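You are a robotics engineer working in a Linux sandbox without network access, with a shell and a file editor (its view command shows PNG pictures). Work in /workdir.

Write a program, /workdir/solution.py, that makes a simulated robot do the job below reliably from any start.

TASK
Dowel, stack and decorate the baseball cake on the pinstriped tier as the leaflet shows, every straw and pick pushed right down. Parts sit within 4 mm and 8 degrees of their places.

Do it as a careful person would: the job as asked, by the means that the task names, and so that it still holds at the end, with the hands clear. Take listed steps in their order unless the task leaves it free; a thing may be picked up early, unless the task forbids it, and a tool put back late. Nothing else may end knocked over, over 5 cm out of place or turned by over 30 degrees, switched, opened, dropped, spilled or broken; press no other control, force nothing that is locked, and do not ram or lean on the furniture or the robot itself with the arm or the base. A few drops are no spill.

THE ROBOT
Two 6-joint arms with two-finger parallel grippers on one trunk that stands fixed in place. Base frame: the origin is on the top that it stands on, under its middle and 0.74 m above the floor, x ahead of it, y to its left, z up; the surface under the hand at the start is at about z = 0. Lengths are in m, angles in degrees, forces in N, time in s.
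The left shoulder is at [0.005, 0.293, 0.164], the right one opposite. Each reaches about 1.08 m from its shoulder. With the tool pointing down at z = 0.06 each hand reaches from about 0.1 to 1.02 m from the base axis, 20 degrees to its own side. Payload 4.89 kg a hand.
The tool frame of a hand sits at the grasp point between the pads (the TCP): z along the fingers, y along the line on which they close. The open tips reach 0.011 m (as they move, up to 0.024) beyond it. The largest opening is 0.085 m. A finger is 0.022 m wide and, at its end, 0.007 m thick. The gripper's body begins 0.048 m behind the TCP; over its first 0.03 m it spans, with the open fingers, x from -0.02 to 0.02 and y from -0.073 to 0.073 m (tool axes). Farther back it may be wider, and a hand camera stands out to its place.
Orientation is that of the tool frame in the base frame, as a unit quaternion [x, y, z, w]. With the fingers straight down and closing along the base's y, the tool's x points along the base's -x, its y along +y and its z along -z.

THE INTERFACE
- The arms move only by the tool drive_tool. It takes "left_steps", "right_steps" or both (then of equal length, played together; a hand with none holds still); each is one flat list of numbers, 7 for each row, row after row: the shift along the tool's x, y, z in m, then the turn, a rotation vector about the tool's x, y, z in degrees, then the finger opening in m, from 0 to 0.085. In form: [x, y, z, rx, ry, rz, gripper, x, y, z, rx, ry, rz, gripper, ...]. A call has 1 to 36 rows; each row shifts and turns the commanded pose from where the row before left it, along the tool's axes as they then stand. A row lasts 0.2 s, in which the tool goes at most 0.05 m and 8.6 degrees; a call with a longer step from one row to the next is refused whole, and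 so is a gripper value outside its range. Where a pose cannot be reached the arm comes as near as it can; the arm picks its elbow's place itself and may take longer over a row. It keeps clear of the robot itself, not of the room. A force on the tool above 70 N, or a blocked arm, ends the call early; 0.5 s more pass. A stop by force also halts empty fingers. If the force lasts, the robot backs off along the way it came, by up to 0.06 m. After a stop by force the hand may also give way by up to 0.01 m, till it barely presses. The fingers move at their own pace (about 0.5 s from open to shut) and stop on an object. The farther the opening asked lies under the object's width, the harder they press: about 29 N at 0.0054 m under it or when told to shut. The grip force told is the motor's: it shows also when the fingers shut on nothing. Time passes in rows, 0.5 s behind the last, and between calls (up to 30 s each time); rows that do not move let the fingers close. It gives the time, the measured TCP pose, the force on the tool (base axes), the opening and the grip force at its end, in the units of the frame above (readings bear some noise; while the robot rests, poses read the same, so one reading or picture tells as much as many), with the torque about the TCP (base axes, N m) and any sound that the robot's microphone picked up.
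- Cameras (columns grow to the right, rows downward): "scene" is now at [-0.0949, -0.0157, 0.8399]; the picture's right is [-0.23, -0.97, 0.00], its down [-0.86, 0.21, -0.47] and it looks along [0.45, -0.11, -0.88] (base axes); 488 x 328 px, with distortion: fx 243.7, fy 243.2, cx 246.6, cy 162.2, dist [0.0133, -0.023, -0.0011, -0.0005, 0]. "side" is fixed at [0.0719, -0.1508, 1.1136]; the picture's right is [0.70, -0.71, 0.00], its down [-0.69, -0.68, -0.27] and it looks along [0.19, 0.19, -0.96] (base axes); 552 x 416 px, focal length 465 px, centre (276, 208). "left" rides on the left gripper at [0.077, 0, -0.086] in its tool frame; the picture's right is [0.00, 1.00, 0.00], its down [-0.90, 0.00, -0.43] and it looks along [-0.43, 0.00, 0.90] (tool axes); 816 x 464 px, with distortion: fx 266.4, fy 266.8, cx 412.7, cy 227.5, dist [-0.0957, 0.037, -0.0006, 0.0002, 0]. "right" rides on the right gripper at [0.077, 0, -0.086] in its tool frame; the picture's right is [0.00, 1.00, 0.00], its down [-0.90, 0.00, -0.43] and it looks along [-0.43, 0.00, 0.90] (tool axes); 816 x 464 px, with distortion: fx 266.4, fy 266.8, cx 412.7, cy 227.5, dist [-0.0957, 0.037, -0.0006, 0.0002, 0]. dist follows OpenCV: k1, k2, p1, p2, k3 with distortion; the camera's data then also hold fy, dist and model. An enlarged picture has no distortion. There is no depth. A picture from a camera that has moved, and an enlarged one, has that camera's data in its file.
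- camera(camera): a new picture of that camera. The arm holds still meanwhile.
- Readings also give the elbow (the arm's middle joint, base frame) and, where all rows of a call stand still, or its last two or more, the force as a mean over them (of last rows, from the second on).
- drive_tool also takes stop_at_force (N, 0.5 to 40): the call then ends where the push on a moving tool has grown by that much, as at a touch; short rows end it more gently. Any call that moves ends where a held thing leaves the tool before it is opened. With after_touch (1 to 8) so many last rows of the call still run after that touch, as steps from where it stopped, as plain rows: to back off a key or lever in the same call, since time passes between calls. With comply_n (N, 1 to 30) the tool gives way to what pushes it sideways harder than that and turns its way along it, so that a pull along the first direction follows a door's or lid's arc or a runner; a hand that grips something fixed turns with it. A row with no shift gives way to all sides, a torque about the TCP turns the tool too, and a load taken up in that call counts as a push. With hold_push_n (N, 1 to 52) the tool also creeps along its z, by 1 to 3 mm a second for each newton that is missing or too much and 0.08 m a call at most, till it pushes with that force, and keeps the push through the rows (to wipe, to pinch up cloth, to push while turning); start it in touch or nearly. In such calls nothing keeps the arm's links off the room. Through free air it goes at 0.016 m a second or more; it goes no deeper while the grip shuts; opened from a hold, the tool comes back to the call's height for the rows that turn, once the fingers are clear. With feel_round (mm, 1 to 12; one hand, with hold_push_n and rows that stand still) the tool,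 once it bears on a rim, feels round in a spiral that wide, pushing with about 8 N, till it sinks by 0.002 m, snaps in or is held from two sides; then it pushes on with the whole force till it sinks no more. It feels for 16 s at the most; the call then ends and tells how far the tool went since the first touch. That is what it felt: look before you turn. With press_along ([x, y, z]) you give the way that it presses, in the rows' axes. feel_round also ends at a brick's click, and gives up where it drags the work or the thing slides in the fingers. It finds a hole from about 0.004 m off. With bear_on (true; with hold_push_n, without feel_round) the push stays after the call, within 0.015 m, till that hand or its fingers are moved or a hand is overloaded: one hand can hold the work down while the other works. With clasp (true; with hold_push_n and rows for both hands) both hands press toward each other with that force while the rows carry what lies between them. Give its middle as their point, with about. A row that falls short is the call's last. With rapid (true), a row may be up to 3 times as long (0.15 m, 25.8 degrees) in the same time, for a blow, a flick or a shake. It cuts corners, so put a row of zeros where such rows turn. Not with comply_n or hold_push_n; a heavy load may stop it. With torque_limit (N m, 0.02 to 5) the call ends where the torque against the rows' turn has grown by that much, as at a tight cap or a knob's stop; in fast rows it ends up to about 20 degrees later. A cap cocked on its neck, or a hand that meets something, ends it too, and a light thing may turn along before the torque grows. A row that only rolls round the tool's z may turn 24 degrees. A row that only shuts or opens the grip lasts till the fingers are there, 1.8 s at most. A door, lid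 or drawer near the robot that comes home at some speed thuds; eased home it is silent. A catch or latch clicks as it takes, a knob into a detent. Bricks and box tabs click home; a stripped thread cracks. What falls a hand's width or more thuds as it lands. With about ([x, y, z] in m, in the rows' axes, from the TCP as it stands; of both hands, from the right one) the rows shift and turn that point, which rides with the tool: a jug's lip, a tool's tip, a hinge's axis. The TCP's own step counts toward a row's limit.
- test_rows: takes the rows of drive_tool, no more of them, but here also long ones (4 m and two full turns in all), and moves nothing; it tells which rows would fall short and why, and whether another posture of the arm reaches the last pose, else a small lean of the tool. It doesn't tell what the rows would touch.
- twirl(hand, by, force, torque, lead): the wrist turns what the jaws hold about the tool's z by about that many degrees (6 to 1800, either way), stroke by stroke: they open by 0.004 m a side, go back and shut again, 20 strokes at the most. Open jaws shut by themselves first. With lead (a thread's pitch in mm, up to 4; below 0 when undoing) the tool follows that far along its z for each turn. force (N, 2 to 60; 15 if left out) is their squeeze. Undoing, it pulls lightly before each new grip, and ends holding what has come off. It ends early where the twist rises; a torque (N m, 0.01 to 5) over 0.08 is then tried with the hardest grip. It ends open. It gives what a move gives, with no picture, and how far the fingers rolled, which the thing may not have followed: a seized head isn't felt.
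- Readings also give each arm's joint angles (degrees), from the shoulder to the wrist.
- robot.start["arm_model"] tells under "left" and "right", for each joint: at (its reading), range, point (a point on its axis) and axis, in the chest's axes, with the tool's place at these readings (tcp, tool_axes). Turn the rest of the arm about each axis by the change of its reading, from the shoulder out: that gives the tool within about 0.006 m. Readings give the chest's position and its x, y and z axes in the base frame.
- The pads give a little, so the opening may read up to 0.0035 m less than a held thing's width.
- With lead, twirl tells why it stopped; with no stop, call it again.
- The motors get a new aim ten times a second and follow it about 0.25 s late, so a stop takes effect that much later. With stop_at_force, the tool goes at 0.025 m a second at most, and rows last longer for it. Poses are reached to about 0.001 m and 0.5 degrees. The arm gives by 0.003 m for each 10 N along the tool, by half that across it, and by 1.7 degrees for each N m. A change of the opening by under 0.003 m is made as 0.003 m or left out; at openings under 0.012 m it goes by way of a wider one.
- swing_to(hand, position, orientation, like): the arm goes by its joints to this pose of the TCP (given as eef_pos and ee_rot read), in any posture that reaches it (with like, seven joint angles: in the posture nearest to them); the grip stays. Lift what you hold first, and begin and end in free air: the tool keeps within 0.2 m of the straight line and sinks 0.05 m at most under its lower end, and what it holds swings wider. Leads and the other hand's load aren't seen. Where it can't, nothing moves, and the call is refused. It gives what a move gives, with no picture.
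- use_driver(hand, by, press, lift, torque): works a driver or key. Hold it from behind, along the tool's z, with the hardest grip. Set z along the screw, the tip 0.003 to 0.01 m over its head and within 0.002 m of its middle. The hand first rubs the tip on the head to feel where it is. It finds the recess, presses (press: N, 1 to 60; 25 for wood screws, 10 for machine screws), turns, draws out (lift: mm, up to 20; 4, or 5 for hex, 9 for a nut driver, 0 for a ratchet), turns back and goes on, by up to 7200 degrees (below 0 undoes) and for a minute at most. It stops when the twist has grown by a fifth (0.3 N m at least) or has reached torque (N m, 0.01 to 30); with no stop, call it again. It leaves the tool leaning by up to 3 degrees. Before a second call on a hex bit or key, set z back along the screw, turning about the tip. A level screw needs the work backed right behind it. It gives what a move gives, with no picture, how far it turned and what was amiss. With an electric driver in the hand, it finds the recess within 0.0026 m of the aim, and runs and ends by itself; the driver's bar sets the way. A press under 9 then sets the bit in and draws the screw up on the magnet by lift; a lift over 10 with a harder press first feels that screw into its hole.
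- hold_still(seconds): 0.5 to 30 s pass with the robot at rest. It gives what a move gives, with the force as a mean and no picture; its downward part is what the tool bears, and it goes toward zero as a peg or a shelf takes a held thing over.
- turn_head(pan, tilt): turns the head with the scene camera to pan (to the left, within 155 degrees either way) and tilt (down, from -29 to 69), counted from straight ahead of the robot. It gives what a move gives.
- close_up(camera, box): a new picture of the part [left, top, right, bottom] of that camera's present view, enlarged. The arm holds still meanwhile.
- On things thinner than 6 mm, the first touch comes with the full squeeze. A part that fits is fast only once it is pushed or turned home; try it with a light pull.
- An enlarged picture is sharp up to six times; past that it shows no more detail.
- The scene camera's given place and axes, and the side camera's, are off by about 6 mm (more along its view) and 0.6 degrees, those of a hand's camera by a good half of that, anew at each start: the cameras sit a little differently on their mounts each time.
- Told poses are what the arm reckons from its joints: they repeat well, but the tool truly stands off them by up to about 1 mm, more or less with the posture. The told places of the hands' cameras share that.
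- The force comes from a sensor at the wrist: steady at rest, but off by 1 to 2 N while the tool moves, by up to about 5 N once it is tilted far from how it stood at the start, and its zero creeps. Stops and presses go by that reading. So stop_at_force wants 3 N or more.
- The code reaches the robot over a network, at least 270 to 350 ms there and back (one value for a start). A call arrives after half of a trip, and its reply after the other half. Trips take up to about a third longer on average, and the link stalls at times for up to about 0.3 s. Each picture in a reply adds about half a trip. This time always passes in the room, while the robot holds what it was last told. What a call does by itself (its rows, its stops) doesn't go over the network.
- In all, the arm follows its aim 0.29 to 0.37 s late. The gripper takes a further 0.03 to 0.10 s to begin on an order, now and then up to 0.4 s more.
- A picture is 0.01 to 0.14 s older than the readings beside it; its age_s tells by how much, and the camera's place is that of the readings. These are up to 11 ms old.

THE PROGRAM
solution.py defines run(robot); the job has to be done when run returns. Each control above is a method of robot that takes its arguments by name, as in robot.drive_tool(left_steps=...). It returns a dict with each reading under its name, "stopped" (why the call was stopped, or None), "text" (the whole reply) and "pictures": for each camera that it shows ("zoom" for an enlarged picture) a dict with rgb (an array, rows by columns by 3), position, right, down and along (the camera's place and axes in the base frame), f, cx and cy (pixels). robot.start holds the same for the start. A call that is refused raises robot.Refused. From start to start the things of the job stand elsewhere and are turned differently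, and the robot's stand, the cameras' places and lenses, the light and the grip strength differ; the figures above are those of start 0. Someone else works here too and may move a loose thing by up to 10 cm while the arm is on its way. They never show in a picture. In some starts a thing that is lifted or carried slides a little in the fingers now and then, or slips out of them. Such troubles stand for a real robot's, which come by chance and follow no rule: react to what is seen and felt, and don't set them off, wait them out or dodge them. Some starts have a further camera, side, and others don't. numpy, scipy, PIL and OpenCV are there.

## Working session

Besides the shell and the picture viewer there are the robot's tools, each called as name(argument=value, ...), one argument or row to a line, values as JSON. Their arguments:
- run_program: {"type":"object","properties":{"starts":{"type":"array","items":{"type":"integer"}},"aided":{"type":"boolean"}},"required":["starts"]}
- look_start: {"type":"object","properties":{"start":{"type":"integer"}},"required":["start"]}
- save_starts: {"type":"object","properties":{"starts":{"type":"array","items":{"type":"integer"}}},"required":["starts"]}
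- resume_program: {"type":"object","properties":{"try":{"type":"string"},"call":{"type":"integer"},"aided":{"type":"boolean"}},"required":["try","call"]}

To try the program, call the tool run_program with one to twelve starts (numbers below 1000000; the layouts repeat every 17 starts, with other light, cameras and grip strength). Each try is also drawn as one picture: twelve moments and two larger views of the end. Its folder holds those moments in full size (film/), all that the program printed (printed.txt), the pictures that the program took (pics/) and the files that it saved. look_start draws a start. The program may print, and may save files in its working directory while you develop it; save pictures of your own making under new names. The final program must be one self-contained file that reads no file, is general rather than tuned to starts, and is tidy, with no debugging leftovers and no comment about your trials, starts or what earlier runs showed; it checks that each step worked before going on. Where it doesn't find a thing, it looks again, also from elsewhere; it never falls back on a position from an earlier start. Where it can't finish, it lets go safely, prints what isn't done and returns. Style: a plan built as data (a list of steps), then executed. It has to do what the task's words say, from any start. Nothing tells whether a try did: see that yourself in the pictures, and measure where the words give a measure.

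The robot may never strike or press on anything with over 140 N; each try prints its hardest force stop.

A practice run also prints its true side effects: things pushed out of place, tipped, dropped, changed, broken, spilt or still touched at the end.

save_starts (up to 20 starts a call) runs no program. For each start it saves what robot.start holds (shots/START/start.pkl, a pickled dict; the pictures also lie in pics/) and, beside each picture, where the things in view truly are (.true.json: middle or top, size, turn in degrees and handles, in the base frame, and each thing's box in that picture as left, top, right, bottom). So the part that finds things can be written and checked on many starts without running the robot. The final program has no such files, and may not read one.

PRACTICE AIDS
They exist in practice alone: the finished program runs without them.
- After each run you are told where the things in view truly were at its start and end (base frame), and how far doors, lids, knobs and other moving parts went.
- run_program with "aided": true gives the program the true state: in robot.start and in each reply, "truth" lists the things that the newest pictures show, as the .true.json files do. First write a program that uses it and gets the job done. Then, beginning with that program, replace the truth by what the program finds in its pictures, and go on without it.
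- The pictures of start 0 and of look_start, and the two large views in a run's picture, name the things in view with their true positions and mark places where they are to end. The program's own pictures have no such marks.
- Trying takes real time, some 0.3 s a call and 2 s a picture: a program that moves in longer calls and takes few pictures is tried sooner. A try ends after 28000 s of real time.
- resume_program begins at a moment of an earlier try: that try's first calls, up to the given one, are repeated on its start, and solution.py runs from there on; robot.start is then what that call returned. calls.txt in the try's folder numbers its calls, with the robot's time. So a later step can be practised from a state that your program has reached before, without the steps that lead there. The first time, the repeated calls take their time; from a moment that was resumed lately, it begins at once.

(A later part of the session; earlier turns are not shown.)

run_program(
  starts=[34,35,39],
  aided=true,
)

```text
start 34: the program ran to its end; ended at 374 s after 134 calls; force stops 0; side effects: none; picture: runs/021_start34/film.png
truly, at the start (base frame, m): pinstriped tier middle [0.359, -0.081, 0.054], turned -88.0 degrees; grass tier middle [0.398, 0.17, 0.031], turned -90.0 degrees; baseball tier middle [0.427, -0.385, 0.039], turned -58.0 degrees; long dowel straw middle [0.157, 0.104, 0.067], turned 93.0 degrees; long dowel straw middle [0.197, 0.199, 0.067], turned 93.0 degrees; long dowel straw middle [0.2, 0.153, 0.067], turned 93.0 degrees; long dowel straw middle [0.203, 0.107, 0.067], turned 93.0 degrees; short dowel straw middle [0.148, 0.242, 0.049], turned 93.0 degrees; centre rod middle [0.194, 0.245, 0.099], turned 93.0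 degrees; bat candle middle [0.159, -0.284, 0.063], turned 118.0 degrees; bat candle middle [0.181, -0.325, 0.063], turned 118.0 degrees; bat candle middle [0.202, -0.365, 0.063], turned 118.0 degrees; bat candle middle [0.224, -0.406, 0.063], turned 118.0 degrees; bat candle middle [0.221, -0.303, 0.063], turned 118.0 degrees; pennant middle [0.187, -0.238, 0.072], turned 118.0 degrees; pennant middle [0.277, -0.409, 0.072], turned -62.0 degrees
truly, at the end (base frame, m): pinstriped tier middle [0.359, -0.081, 0.054], turned -88.0 degrees; grass tier middle [0.398, 0.17, 0.031], turned -90.0 degrees; baseball tier middle [0.427, -0.385, 0.039], turned -58.0 degrees; long dowel straw middle [0.39, -0.111, 0.059], turned 104.0 degrees; long dowel straw middle [0.197, 0.199, 0.067], turned 93.0 degrees; long dowel straw middle [0.2, 0.153, 0.067], turned 93.0 degrees; long dowel straw middle [0.388, -0.049, 0.059], turned 100.0 degrees; short dowel straw middle [0.148, 0.242, 0.049], turned 93.0 degrees; short dowel straw middle [0.151, 0.196, 0.049], turned 93.0 degrees; short dowel straw middle [0.154, 0.15, 0.049], turned 93.0 degrees; centre rod middle [0.359, -0.082, 0.106], turned 66.0 degrees; bat candle middle [0.159, -0.284, 0.063], turned 118.0 degrees; bat candle middle [0.289, -0.129, 0.128], turned 135.0 degrees; bat candle middle [0.271, -0.084, 0.128], turned 135.0 degrees; bat candle middle [0.224, -0.406, 0.063], turned 118.0 degrees; bat candle middle [0.222, -0.303, 0.063], turned 118.0 degrees

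start 35: the program ran to its end; ended at 345 s after 130 calls; force stops 0; side effects: none; picture: runs/021_start35/film.png
truly, at the start (base frame, m): pinstriped tier middle [0.329, -0.012, 0.054], turned -91.0 degrees; grass tier middle [0.416, 0.222, 0.031], turned -84.0 degrees; baseball tier middle [0.577, -0.231, 0.039], turned -160.0 degrees; long dowel straw middle [0.234, 0.173, 0.067], turned 93.0 degrees; long dowel straw middle [0.276, 0.267, 0.067], turned 93.0 degrees; long dowel straw middle [0.278, 0.221, 0.067], turned 93.0 degrees; long dowel straw middle [0.28, 0.175, 0.067], turned 93.0 degrees; short dowel straw middle [0.228, 0.311, 0.049], turned 93.0 degrees; short dowel straw middle [0.23, 0.265, 0.049], turned 93.0 degrees; short dowel straw middle [0.232, 0.219, 0.049], turned 93.0 degrees; centre rod middle [0.274, 0.313, 0.099], turned 93.0 degrees; bat candle middle [0.266, -0.213, 0.063], turned 61.0 degrees; bat candle middle [0.244, -0.253, 0.063], turned 61.0 degrees; bat candle middle [0.221, -0.293, 0.063], turned 61.0 degrees; bat candle middle [0.199, -0.334, 0.063], turned 61.0 degrees; bat candle middle [0.284, -0.275, 0.063], turned 61.0 degrees
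truly, at the end (base frame, m): pinstriped tier middle [0.329, -0.012, 0.054], turned -91.0 degrees; grass tier middle [0.416, 0.222, 0.031], turned -84.0 degrees; baseball tier middle [0.577, -0.231, 0.039], turned -160.0 degrees; long dowel straw middle [0.359, -0.043, 0.059], turned 88.0 degrees; long dowel straw middle [0.276, 0.267, 0.067], turned 93.0 degrees; long dowel straw middle [0.278, 0.221, 0.067], turned 93.0 degrees; long dowel straw middle [0.36, 0.018, 0.059], turned 79.0 degrees; short dowel straw middle [0.228, 0.311, 0.049], turned 93.0 degrees; short dowel straw middle [0.23, 0.265, 0.049], turned 93.0 degrees; short dowel straw middle [0.232, 0.219, 0.049], turned 93.0 degrees; centre rod middle [0.329, -0.012, 0.106], turned 46.0 degrees; bat candle middle [0.266, -0.213, 0.063], turned 61.0 degrees; bat candle middle [0.244, -0.253, 0.063], turned 61.0 degrees; bat candle middle [0.256, -0.057, 0.128], turned 100.0 degrees; bat candle middle [0.243, -0.01, 0.128], turned 81.0 degrees; bat candle middle [0.284, -0.276, 0.063], turned 61.0 degrees

start 39: the program ran to its end; ended at 162 s after 64 calls; force stops 0; side effects: dowel rod is still touched; picture: runs/021_start39/film.png
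truly, at the start (base frame, m): pinstriped tier middle [0.298, -0.067, 0.054], turned -92.0 degrees; grass tier middle [0.399, 0.203, 0.031], turned -90.0 degrees; baseball tier middle [0.404, -0.3, 0.039], turned -174.0 degrees; long dowel straw middle [0.218, 0.12, 0.067], turned 97.0 degrees; long dowel straw middle [0.254, 0.217, 0.067], turned 97.0 degrees; long dowel straw middle [0.259, 0.171, 0.067], turned 97.0 degrees; long dowel straw middle [0.264, 0.125, 0.067], turned 97.0 degrees; short dowel straw middle [0.203, 0.257, 0.049], turned 97.0 degrees; short dowel straw middle [0.208, 0.211, 0.049], turned 97.0 degrees; short dowel straw middle [0.213, 0.166, 0.049], turned 97.0 degrees; centre rod middle [0.248, 0.262, 0.099], turned 97.0 degrees; bat candle middle [0.153, -0.308, 0.063], turned 115.0 degrees; bat candle middle [0.173, -0.349, 0.063], turned 115.0 degrees; bat candle middle [0.193, -0.391, 0.063], turned 115.0 degrees; bat candle middle [0.212, -0.433, 0.063], turned 115.0 degrees; bat candle middle [0.214, -0.33, 0.063], turned 115.0 degrees
truly, at the end (base frame, m): pinstriped tier middle [0.298, -0.067, 0.054], turned -92.0 degrees; grass tier middle [0.399, 0.203, 0.031], turned -90.0 degrees; baseball tier middle [0.404, -0.3, 0.039], turned -174.0 degrees; long dowel straw middle [0.327, -0.098, 0.059], turned 81.0 degrees; long dowel straw middle [0.257, 0.216, 0.067], turned 96.0 degrees; long dowel straw middle [0.261, 0.17, 0.067], turned 96.0 degrees; long dowel straw middle [0.266, 0.124, 0.067], turned 102.0 degrees; short dowel straw middle [0.206, 0.257, 0.049], turned 96.0 degrees; short dowel straw middle [0.211, 0.211, 0.049], turned 96.0 degrees; short dowel straw middle [0.215, 0.165, 0.049], turned 96.0 degrees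; centre rod middle [0.254, 0.257, 0.109], turned 94.0 degrees; bat candle middle [0.153, -0.308, 0.063], turned 115.0 degrees; bat candle middle [0.173, -0.349, 0.063], turned 115.0 degrees; bat candle middle [0.193, -0.391, 0.063], turned 115.0 degrees; bat candle middle [0.212, -0.433, 0.063], turned 115.0 degrees; bat candle middle [0.214, -0.33, 0.063], turned 115.0 degrees
TROUBLE set_stick ['rod'] stopped in row 2 (left hand): the held thing left the tool; the commanded pose is now the measured one
```

```bash
cd /workdir; ls; wc -l src/*.py; cat mk.sh; cat e14.py
```

```text
cam.py
dv.py
e1.py
e10.py
e11.py
e12.py
e13.py
e14.py
e2.py
e3.py
e4.py
e5.py
e6.py
e7.py
e8.py
e9.py
lay.py
lib0.py
m1.py
mk.sh
ortho.py
pics
runs
shots
sim.py
solution.py
src
start0
t_b.py
t_ball.py
t_c.py
t_col.py
t_fake.py
t_kin.py
t_m.py
t_p.py
t_plan.py
t_r.py
t_r2.py
t_r3.py
t_s.py
t_w.py
t_x.py
tile.py
v
   26 src/dev.py
  308 src/p1_arm.py
  100 src/p2_kit.py
  311 src/p3_motion.py
  136 src/p4_view.py
  360 src/p5_find.py
  196 src/p6_survey.py
  112 src/p7_sticks.py
    2 src/truths.py
 1551 total
#!/bin/sh
cd /workdir; cat src/p[0-9]*.py src/dev.py "$@" > solution.py
def run(robot):
    rig = DEV['rig'] = Rig(robot)
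    steps = [(find_things,), (check_cameras,), (measure_things,)]
    steps += [(set_stick, 'long straw', 'base', h) for h in STRAW_HOLES[:2]] + [(set_stick, 'rod', 'base', np.zeros(3))]
    steps += [(set_stick, 'candle', 'base', h) for h in CANDLE_HOLES[:2]]
    steps += [(set_stick, 'red pennant', 'base', PENNANT_HOLES[0], -90), (set_stick, 'star', 'base', PENNANT_HOLES[1], 90)]
    for i, (f, *a) in enumerate(steps):
        note('==', f.__name__, *a[:1])
        try: f(rig, *a)
        except Trouble as e:
            print('TROUBLE', f.__name__, a[:1], e); return
        save_world(rig, 'w%02d' % i)
```

```bash
cd /workdir; cat src/p1_arm.py src/p2_kit.py
```

```text
import itertools
from dataclasses import astuple, dataclass, field, replace
from functools import cached_property

import cv2
import numpy as np
from scipy.optimize import least_squares, linear_sum_assignment
from scipy.signal import find_peaks
from scipy.spatial.transform import Rotation

UP = np.array([0.0, 0.0, 1.0])


class Trouble(Exception):
    """A step did not work out."""


# ---------------------------------------------------------------- geometry

def wrap(degrees, period=360.0):
    return (degrees + period / 2) % period - period / 2


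def heading(vector):
    return float(np.degrees(np.arctan2(vector[1], vector[0])))


def toward(degrees):
    return np.array([np.cos(np.radians(degrees)), np.sin(np.radians(degrees)), 0.0])


def unit(vector):
    return vector / np.linalg.norm(vector, axis=-1, keepdims=True)


def at_height(point, z):
    return np.array([point[0], point[1], z])


def apart(a, b):
    """Distance as seen from above."""
    return float(np.hypot(a[0] - b[0], a[1] - b[1]))


def turn(axis, degrees):
    return Rotation.from_euler(axis, degrees, degrees=True).as_matrix()


def fingers_down(yaw, tilt=0.0):
    """Tool axes with the camera on the side `yaw`; `tilt` raises the camera over the fingers."""
    return turn('z', yaw) @ np.diag([1.0, -1.0, -1.0]) @ turn('y', tilt)


# ---------------------------------------------------------------- the arms

CAMERA = np.array([0.077, 0.0, -0.086])
HOUSING, UPPER_ARM, FOREARM, GRIPPER, LOAD = range(5)
LEAST_GAP = np.array([-0.001, 0.002, 0.002, 0.002, 0.002])


def finger_reach(opening):
    """How far the finger tips stand beyond the TCP."""
    return 0.024 - 0.013 * (opening / 0.085) ** 3


def gripper_balls(opening):
    """Balls (x, y, z, radius) that cover the gripper, in the tool frame."""
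    tip, half = finger_reach(opening), opening / 2
    balls = [(0, 0, -0.065, 0.02), (-0.042, 0, -0.122, 0.02), (0.055, 0, -0.12, 0.022)]
    for side in (1, -1):
        balls += [(0, side * (half + 0.004), tip - 0.009, 0.011),
                  (0, side * (half + 0.005), tip - 0.026, 0.012),
                  (0, side * (half + 0.014), tip - 0.045, 0.018),
                  (0, side * (half / 2 + 0.035), -0.048, 0.019),
                  (0, side * 0.055, -0.073, 0.02), (0, side * 0.027, -0.068, 0.021),
                  (0.02, side * 0.02, -0.103, 0.02), (-0.02, side * 0.02, -0.103, 0.02),
                  (-0.046, side * 0.008, -0.096, 0.016), (0.083, side * 0.009, -0.103, 0.022)]
    return np.array(balls)


class Arm:
    """Kinematics of one six-joint arm; the left one is the mirror image of the right."""

    SHOULDER = np.array([0.06, -0.42, 0.164])
    UPPER, FORE, SIDE, WRIST, TOOL = 0.425, 0.392, 0.134, 0.1, 0.242
    LOW = np.array([-165.0, -90.0, 10.0, -60.0, 15.0, -171.0])
    HIGH = np.array([165.0, 105.0, 159.0, 265.0, 165.0, 171.0])

    def __init__(self, name):
        self.name = name
        self.mirror = np.array([1.0, 1.0 if name == 'right' else -1.0, 1.0])

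    @staticmethod
    def _plane(q1):
        zero = np.zeros_like(q1)
        return (np.stack([np.cos(q1), np.sin(q1), zero], -1),
                np.stack([-np.sin(q1), np.cos(q1), zero], -1))

    @staticmethod
    def _lean(out, angle):
        return np.sin(angle)[:, None] * out + np.cos(angle)[:, None] * UP

    def solve(self, positions, axes):
        """Joint angles for tool poses; NaN where a pose is out of reach."""
        positions = np.atleast_2d(positions) * self.mirror
        axes = np.broadcast_to(axes, (len(positions), 3, 3))
        x, z = axes[:, :, 0] * self.mirror, axes[:, :, 2] * self.mirror
        wrist = positions - self.TOOL * z - self.SHOULDER
        radius = np.hypot(wrist[:, 0], wrist[:, 1])
        with np.errstate(invalid='ignore', divide='ignore'):
            q1 = np.arctan2(wrist[:, 1], wrist[:, 0]) - np.arcsin(self.SIDE / radius)
            out, side = self._plane(q1)
            q5 = np.arccos((z * side).sum(1))
            pitch = np.arctan2(-(z * out).sum(1), -z[:, 2])
            offset = self._lean(out, pitch + np.pi / 2)
            joint = wrist - self.WRIST * offset
            u, v = (joint * out).sum(1), joint[:, 2]
            q3 = np.arccos((u * u + v * v - self.UPPER ** 2 - self.FORE ** 2)
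                           / (2 * self.UPPER * self.FORE))
            q2 = np.arctan2(u, v) - np.arctan2(self.FORE * np.sin(q3),
                                               self.UPPER + self.FORE * np.cos(q3))
            q6 = np.arctan2((x * np.cross(offset, z)).sum(1), -(x * offset).sum(1))
            q = np.degrees(np.stack([q1, q2, q3, q2 + q3 - pitch, q5, q6], 1))
            q[~(((q >= self.LOW) & (q <= self.HIGH)).all(1) & (radius > 0.185))] = np.nan
        return q

    def _chain(self, joints):
        """The links as (from, to, radius, group), and the tool pose, for the right arm."""
        q1, q2, q3, q4, q5, q6 = np.radians(np.atleast_2d(joints)).T
        out, side = self._plane(q1)
        elbow = self.SHOULDER + self.UPPER * self._lean(out, q2)
        joint = elbow + self.FORE * self._lean(out, q2 + q3)
        offset = self._lean(out, q2 + q3 - q4 + np.pi / 2)
        wrist = joint + self.SIDE * side + self.WRIST * offset
        z = (np.sin(q5)[:, None] * self._lean(out, q2 + q3 - q4 + np.pi)
             + np.cos(q5)[:, None] * side)
        x = np.sin(q6)[:, None] * np.cross(offset, z) - np.cos(q6)[:, None] * offset
        root, top = self.SHOULDER + 0.138 * side, elbow + 0.138 * side
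        links = [(self.SHOULDER + 0.05 * side, root, 0.06, 2, HOUSING),
                 (root, root, 0.083, 1, HOUSING),
                 (0.85 * root + 0.15 * top, top, 0.08, 7, UPPER_ARM),
                 (elbow + 0.007 * side, joint + 0.007 * side, 0.06, 9, FOREARM),
                 (joint - 0.01 * side, joint + self.SIDE * side, 0.052, 4, FOREARM),
                 (wrist - 0.11 * offset, wrist + 0.005 * offset, 0.05, 4, FOREARM),
                 (wrist - 0.02 * z, wrist + 0.122 * z, 0.044, 5, GRIPPER)]
        return links, wrist + self.TOOL * z, x, z

    def poses(self, joints):
        _, tcp, x, z = self._chain(joints)
        x, z = x * self.mirror, z * self.mirror
        return tcp * self.mirror, np.stack([x, np.cross(z, x), z], -1)

    def body(self, joints, opening, load=None):
        """Balls that cover the arm and its load: centres for each posture, radii, groups."""
        links = self._chain(joints)[0]
        tcp, axes = self.poses(joints)
        centres, radii, groups = [], [], []
        for start, end, radius, count, group in links:
            share = np.linspace(0, 1, count)[:, None]
            centres.append((start[:, None] * (1 - share) + end[:, None] * share) * self.mirror)
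            radii += [radius] * count
            groups += [group] * count
        for balls, group in ((gripper_balls(opening), GRIPPER), (load, LOAD)):
            if balls is not None:
                centres.append(tcp[:, None] + balls[:, :3] @ axes.transpose(0, 2, 1))
                radii += list(balls[:, 3])
                groups += [group] * len(balls)
        return np.concatenate(centres, 1), np.array(radii), np.array(groups)

    def column(self):
        """The fixed column under the shoulder, as a post."""
        x, y, z = self.SHOULDER * self.mirror
        return post((x, y), 0.066, z + 0.07)


# ---------------------------------------------------------------- the room

def post(centre, radius, top, foot=0.0, rounding=0.0):
    """An upright cylinder with rounded edges."""
    return (centre[0], centre[1], radius, foot, top, rounding)


def gap_to_posts(points, posts):
    if not len(posts):
        return np.full(points.shape[:-1], np.inf)
    x, y, radius, foot, top, rounding = np.array(posts, np.float32).T
    points = points.astype(np.float32)[..., None]
    across = np.hypot(points[..., 0, :] - x, points[..., 1, :] - y) - radius + rounding
    along = np.maximum(points[..., 2, :] - top, foot - points[..., 2, :]) + rounding
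    gap = (np.hypot(np.maximum(across, 0), np.maximum(along, 0))
           + np.minimum(np.maximum(across, along), 0) - rounding)
    return gap.min(-1)


def gap_between(centres, radii, others, other_radii):
    """For each ball of each posture, the gap to the nearest of the other balls."""
    squares = ((centres ** 2).sum(-1)[..., None] + (others ** 2).sum(-1)[..., None, :]
               - 2 * centres @ np.swapaxes(others, -1, -2))
    return (np.sqrt(np.maximum(squares, 0)) - other_radii).min(-1) - radii


MAST = [post((0.0, 0.0), 0.055, 0.1), post((-0.03, 0.0), 0.028, 0.25), post((-0.055, 0.0), 0.032, 0.5),
        post((-0.09, 0.0), 0.035, 0.75), post((-0.1, 0.0), 0.12, 1.0, foot=0.72)]


@dataclass
class Room:
    """The fixed surroundings, as limits beyond which the bench is not known to be free."""
    right_wall: float = -9.0
    back_wall: float = 0.7
    leaflet_foot: float = 9.0
    leaflet_end: float = -9.0
    neighbour: float = 9.0

    def gap(self, points):
        x, y, z = np.moveaxis(points, -1, 0)
        leaflet = np.maximum.reduce([0.89 * (self.leaflet_foot + 0.5 * z - x), z - 0.27,
                                     self.leaflet_end - y])
        tray = np.maximum.reduce([self.neighbour - y, z - 0.085, 0.2 - x])
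        kit = np.maximum.reduce([self.neighbour + 0.15 - y, z - 0.2, 0.22 - x])
        return np.minimum.reduce([z, y - self.right_wall, self.back_wall - x, leaflet, tray, kit])


def densely(path):
    """Postures close together along a path."""
    return np.concatenate([np.linspace(a, b, int(abs(b - a)[:5].max() / 1.5 + abs(b - a)[5] / 8) + 2)
                           for a, b in zip(path, path[1:])])


@dataclass
class Space:
    """Everything that one arm has to keep clear of."""
    arm: Arm
    room: Room
    posts: list
    other: tuple = None

    def gaps(self, joints, opening, load=None):
        """The smallest gap of each group of links in each posture; some count for less."""
        joints = np.atleast_2d(joints)
        gaps = np.full((len(joints), LOAD + 1), -1.0)
        valid = np.flatnonzero(np.isfinite(joints).all(1))
        for chunk in np.array_split(valid, len(valid) // 300 + 1):
            if len(chunk):
                gaps[chunk] = self._gaps(*self.arm.body(joints[chunk], opening, load))
        return gaps

    def _gaps(self, centres, radii, groups):
        gap = np.minimum(self.room.gap(centres), gap_to_posts(centres, self.posts + MAST)) - radii
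        gap[:, groups == HOUSING] *= 2
        if self.other is not None:
            gap = np.minimum(gap, 0.6 * gap_between(centres, radii, *self.other) + 0.004)
        hand, trunk = groups >= GRIPPER, groups <= UPPER_ARM
        own = np.minimum(
            gap_between(centres[:, hand], radii[hand], centres[:, trunk], radii[trunk]),
            gap_to_posts(centres[:, hand], [self.arm.column()]) - radii[hand])
        gap[:, hand] = np.minimum(gap[:, hand], 0.7 * own + 0.004)
        return np.stack([gap[:, groups == g].min(1, initial=1.0) for g in range(LOAD + 1)], 1)

    def shoulder_gap(self, start, goals):
        """The smallest gap that the shoulder passes when the first joint turns to each goal."""
        turns = np.arange(-180, 181)
        centres, radii, groups = self.arm.body([(start + t, 0, 90, 90, 90, 0) for t in turns], 0.0)
        housing = groups == HOUSING
        gap = 2 * (gap_to_posts(centres[:, housing], self.posts) - radii[housing]).min(1)
        passed = np.r_[np.minimum.accumulate(gap[180::-1])[:0:-1], np.minimum.accumulate(gap[180:])]
        passed = np.where(passed > gap[180] - 0.002, gap, passed)
        return np.interp(np.nan_to_num(goals) - start, turns, passed)

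    def route(self, start, goal, opening, load=None):
        """A short list of postures with free straight joint moves between, and its spare room."""
        ends = self.gaps([start, goal], opening, load).min(0)
        wanted = np.minimum(ends - 0.002, [0.015, 0.015, 0.02, 0.025, 0.02])
        legs = {}

        def leg(a, b):
            key = (a.tobytes(), b.tobytes())
            if key not in legs:
                legs[key] = self.gaps(densely([a, b]), opening, load).min(0)
            return legs[key]

        best, best_slack = None, -np.inf
        for path in self._paths(start, goal):
            gaps = np.min([leg(a, b) for a, b in zip(path, path[1:])], axis=0)
            slack = (gaps - wanted)[1:].min() + 0.2 * min(gaps[HOUSING] - wanted[HOUSING], 0)
            if slack > best_slack and (gaps >= np.minimum(wanted, LEAST_GAP)).all():
                best, best_slack = path, slack
                if slack >= 0:
                    break
        return best, best_slack

    def _paths(self, start, goal):
        """Ways to try, the shortest first: direct, raised at either end, turning separately."""
        paths = []
        for a, b in itertools.product([start] + self._above(start), [goal] + self._above(goal)):
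            for middle in ([], [np.r_[b[0], a[1:]]], [np.r_[a[0], b[1:]]], [np.r_[a[:5], b[5]]],
                           [np.r_[b[:5], a[5]]]):
                path = [start, a, *middle, b, goal]
                paths.append([q for i, q in enumerate(path) if i == 0 or q is not path[i - 1]])
        return sorted(paths, key=lambda p: sum(abs(b - a).max() + 5 for a, b in zip(p, p[1:])))

    def _above(self, joints):
        """Postures with the tool higher up than in this one, also drawn in or pushed out."""
        (tcp,), (axes,) = self.arm.poses(joints)
        out = unit(at_height(tcp - self.arm.SHOULDER * self.arm.mirror, 0))
        places = [tcp + rise * UP + shift * out for rise, shift in
                  ((0.06, 0), (0.14, 0), (0.25, 0), (0.1, -0.08), (0.2, -0.2), (0.15, 0.12))]
        return [q for q in self.arm.solve(places, axes) if np.isfinite(q).all()]


# ---------------------------------------------------------------- the kit

BASE_TOP, GRASS_TOP, BALL_TOP, RACK_TOP = 0.107, 0.062, 0.078, 0.04
TOPS = {'base': BASE_TOP, 'grass': GRASS_TOP, 'ball': BALL_TOP, 'rack': RACK_TOP}
BALL_RADIUS, BALL_MIDDLE, GRASS_RADIUS = 0.046, 0.032, 0.058
RACK_SIZE = (0.189, 0.094)
WIDE_HOLE, NARROW_HOLE, CHAMFER = 0.0063, 0.0033, 0.001


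def ring(radius, angles):
    return [radius * toward(angle) for angle in angles]


# Holes in a tier's own frame, whose x points to the front of the cake.
STRAW_HOLES = ring(0.0431, (135, -135, 45, -45))
CANDLE_HOLES = ring(0.086, (0, 32, -32, 64, -64))
PENNANT_HOLES = ring(0.086, (-128, 128))
GRASS_HOLES = ring(0.031, (180, 60, -60))
SLOTS = [np.array([along, across, 0.0]) for across in (0.023, -0.023)
         for along in (-0.069, -0.023, 0.023, 0.069)]


@dataclass
class Stick:
    """A kind of upright part; heights count from its lower end."""
    length: float
    width: float        # between the pads
    stem: float         # radius of the lower end
    racked: float       # height of the lower end in the rack
    sink: float         # how deep it goes into its hole
    grip: float         # height of the TCP on it
    coloured: list      # points that show its colour
    flat: int = 0       # 0: round; else the angle after which it looks the same again


def upright(low, high):
    return [(0, 0, z) for z in np.linspace(low, high, 6)]


FLAG_CLOTH = [(x, 0, 0.122 + z * (0.055 - x)) for x in (0.012, 0.022, 0.032) for z in (0.0, 0.15)]
STICKS = {
    'long straw': Stick(0.0945, 0.012, 0.006, 0.02, 0.095, 0.0985, upright(0.05, 0.092)),
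    'short straw': Stick(0.058, 0.012, 0.006, 0.02, 0.058, 0.062, upright(0.036, 0.056)),
    'rod': Stick(0.187, 0.012, 0.006, 0.005, 0.102, 0.18, upright(0.11, 0.183)),
    'candle': Stick(0.086, 0.013, 0.003, 0.02, 0.03, 0.082, upright(0.05, 0.08)),
    'red pennant': Stick(0.135, 0.006, 0.003, 0.004, 0.03, 0.133, FLAG_CLOTH, 360),
    'yellow pennant': Stick(0.135, 0.006, 0.003, 0.004, 0.03, 0.133, FLAG_CLOTH, 360),
    'star': Stick(0.082, 0.008, 0.003, 0.02, 0.03, 0.076,
                  [(x, 0, 0.062) for x in (-0.012, -0.006, 0, 0.006, 0.012)], 180),
}
RACKS = (['long straw'] * 4 + ['short straw'] * 3 + ['rod'],
         ['candle'] * 5 + ['red pennant', 'yellow pennant', 'star'])

# Rounded upright cylinders (x, y, radius, foot, top, rounding) that cover each thing.
FLAG = [(0.012, 0, 0.008, 0.11, 0.137, 0), (0.028, 0, 0.008, 0.118, 0.137, 0),
        (0.046, 0, 0.009, 0.125, 0.137, 0)]
SHAPES = {
    'base': [(0, 0, 0.101, 0, BASE_TOP, 0), (0, 0, 0.123, 0, 0.01, 0)],
    'grass': [(0, 0, GRASS_RADIUS, 0, GRASS_TOP, 0), (0, 0, 0.067, 0, 0.008, 0)],
    'ball': [(0, 0, 0.047, -0.015, 0.079, 0.047)],
    'rack': [(slot[0], slot[1], 0.032, 0, RACK_TOP, 0) for slot in SLOTS],
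    **{kind: [(0, 0, stick.width / 2, 0, stick.length, 0)] for kind, stick in STICKS.items()},
}
SHAPES['red pennant'] += FLAG
SHAPES['yellow pennant'] += FLAG
SHAPES['star'] += [(side * 0.013, 0, 0.008, 0.043, 0.072, 0) for side in (1, -1)]


@dataclass(eq=False)
class Thing:
    kind: str
    foot: np.ndarray
    yaw: float = 0.0
    on: 'Thing' = None          # the rack or tier that carries it

    @property
    def placed(self):
        return self.on is not None and self.on.kind != 'rack'

    def point(self, local, z=0.0):
        return self.foot + turn('z', self.yaw) @ np.asarray(local, float) + z * UP

    @property
    def top(self):
        return self.point((0, 0, TOPS[self.kind] if self.kind in TOPS else STICKS[self.kind].length))

    def posts(self):
        return [post(self.point((x, y, 0)), radius, self.foot[2] + top, self.foot[2] + foot, rounding)
                for x, y, radius, foot, top, rounding in SHAPES[self.kind]]

    def as_load(self, position, axes):
        """Balls that cover the thing, in the frame of a tool that holds it at this pose."""
        balls = []
        for x, y, radius, foot, top, _ in self.posts():
            half = min(radius, (top - foot) / 2)
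            for z in np.linspace(foot + half, top - half, int((top - foot) / max(radius, 0.012)) + 1):
                balls.append((*(axes.T @ (np.array([x, y, z]) - position)), radius))
        return np.array(balls)
```

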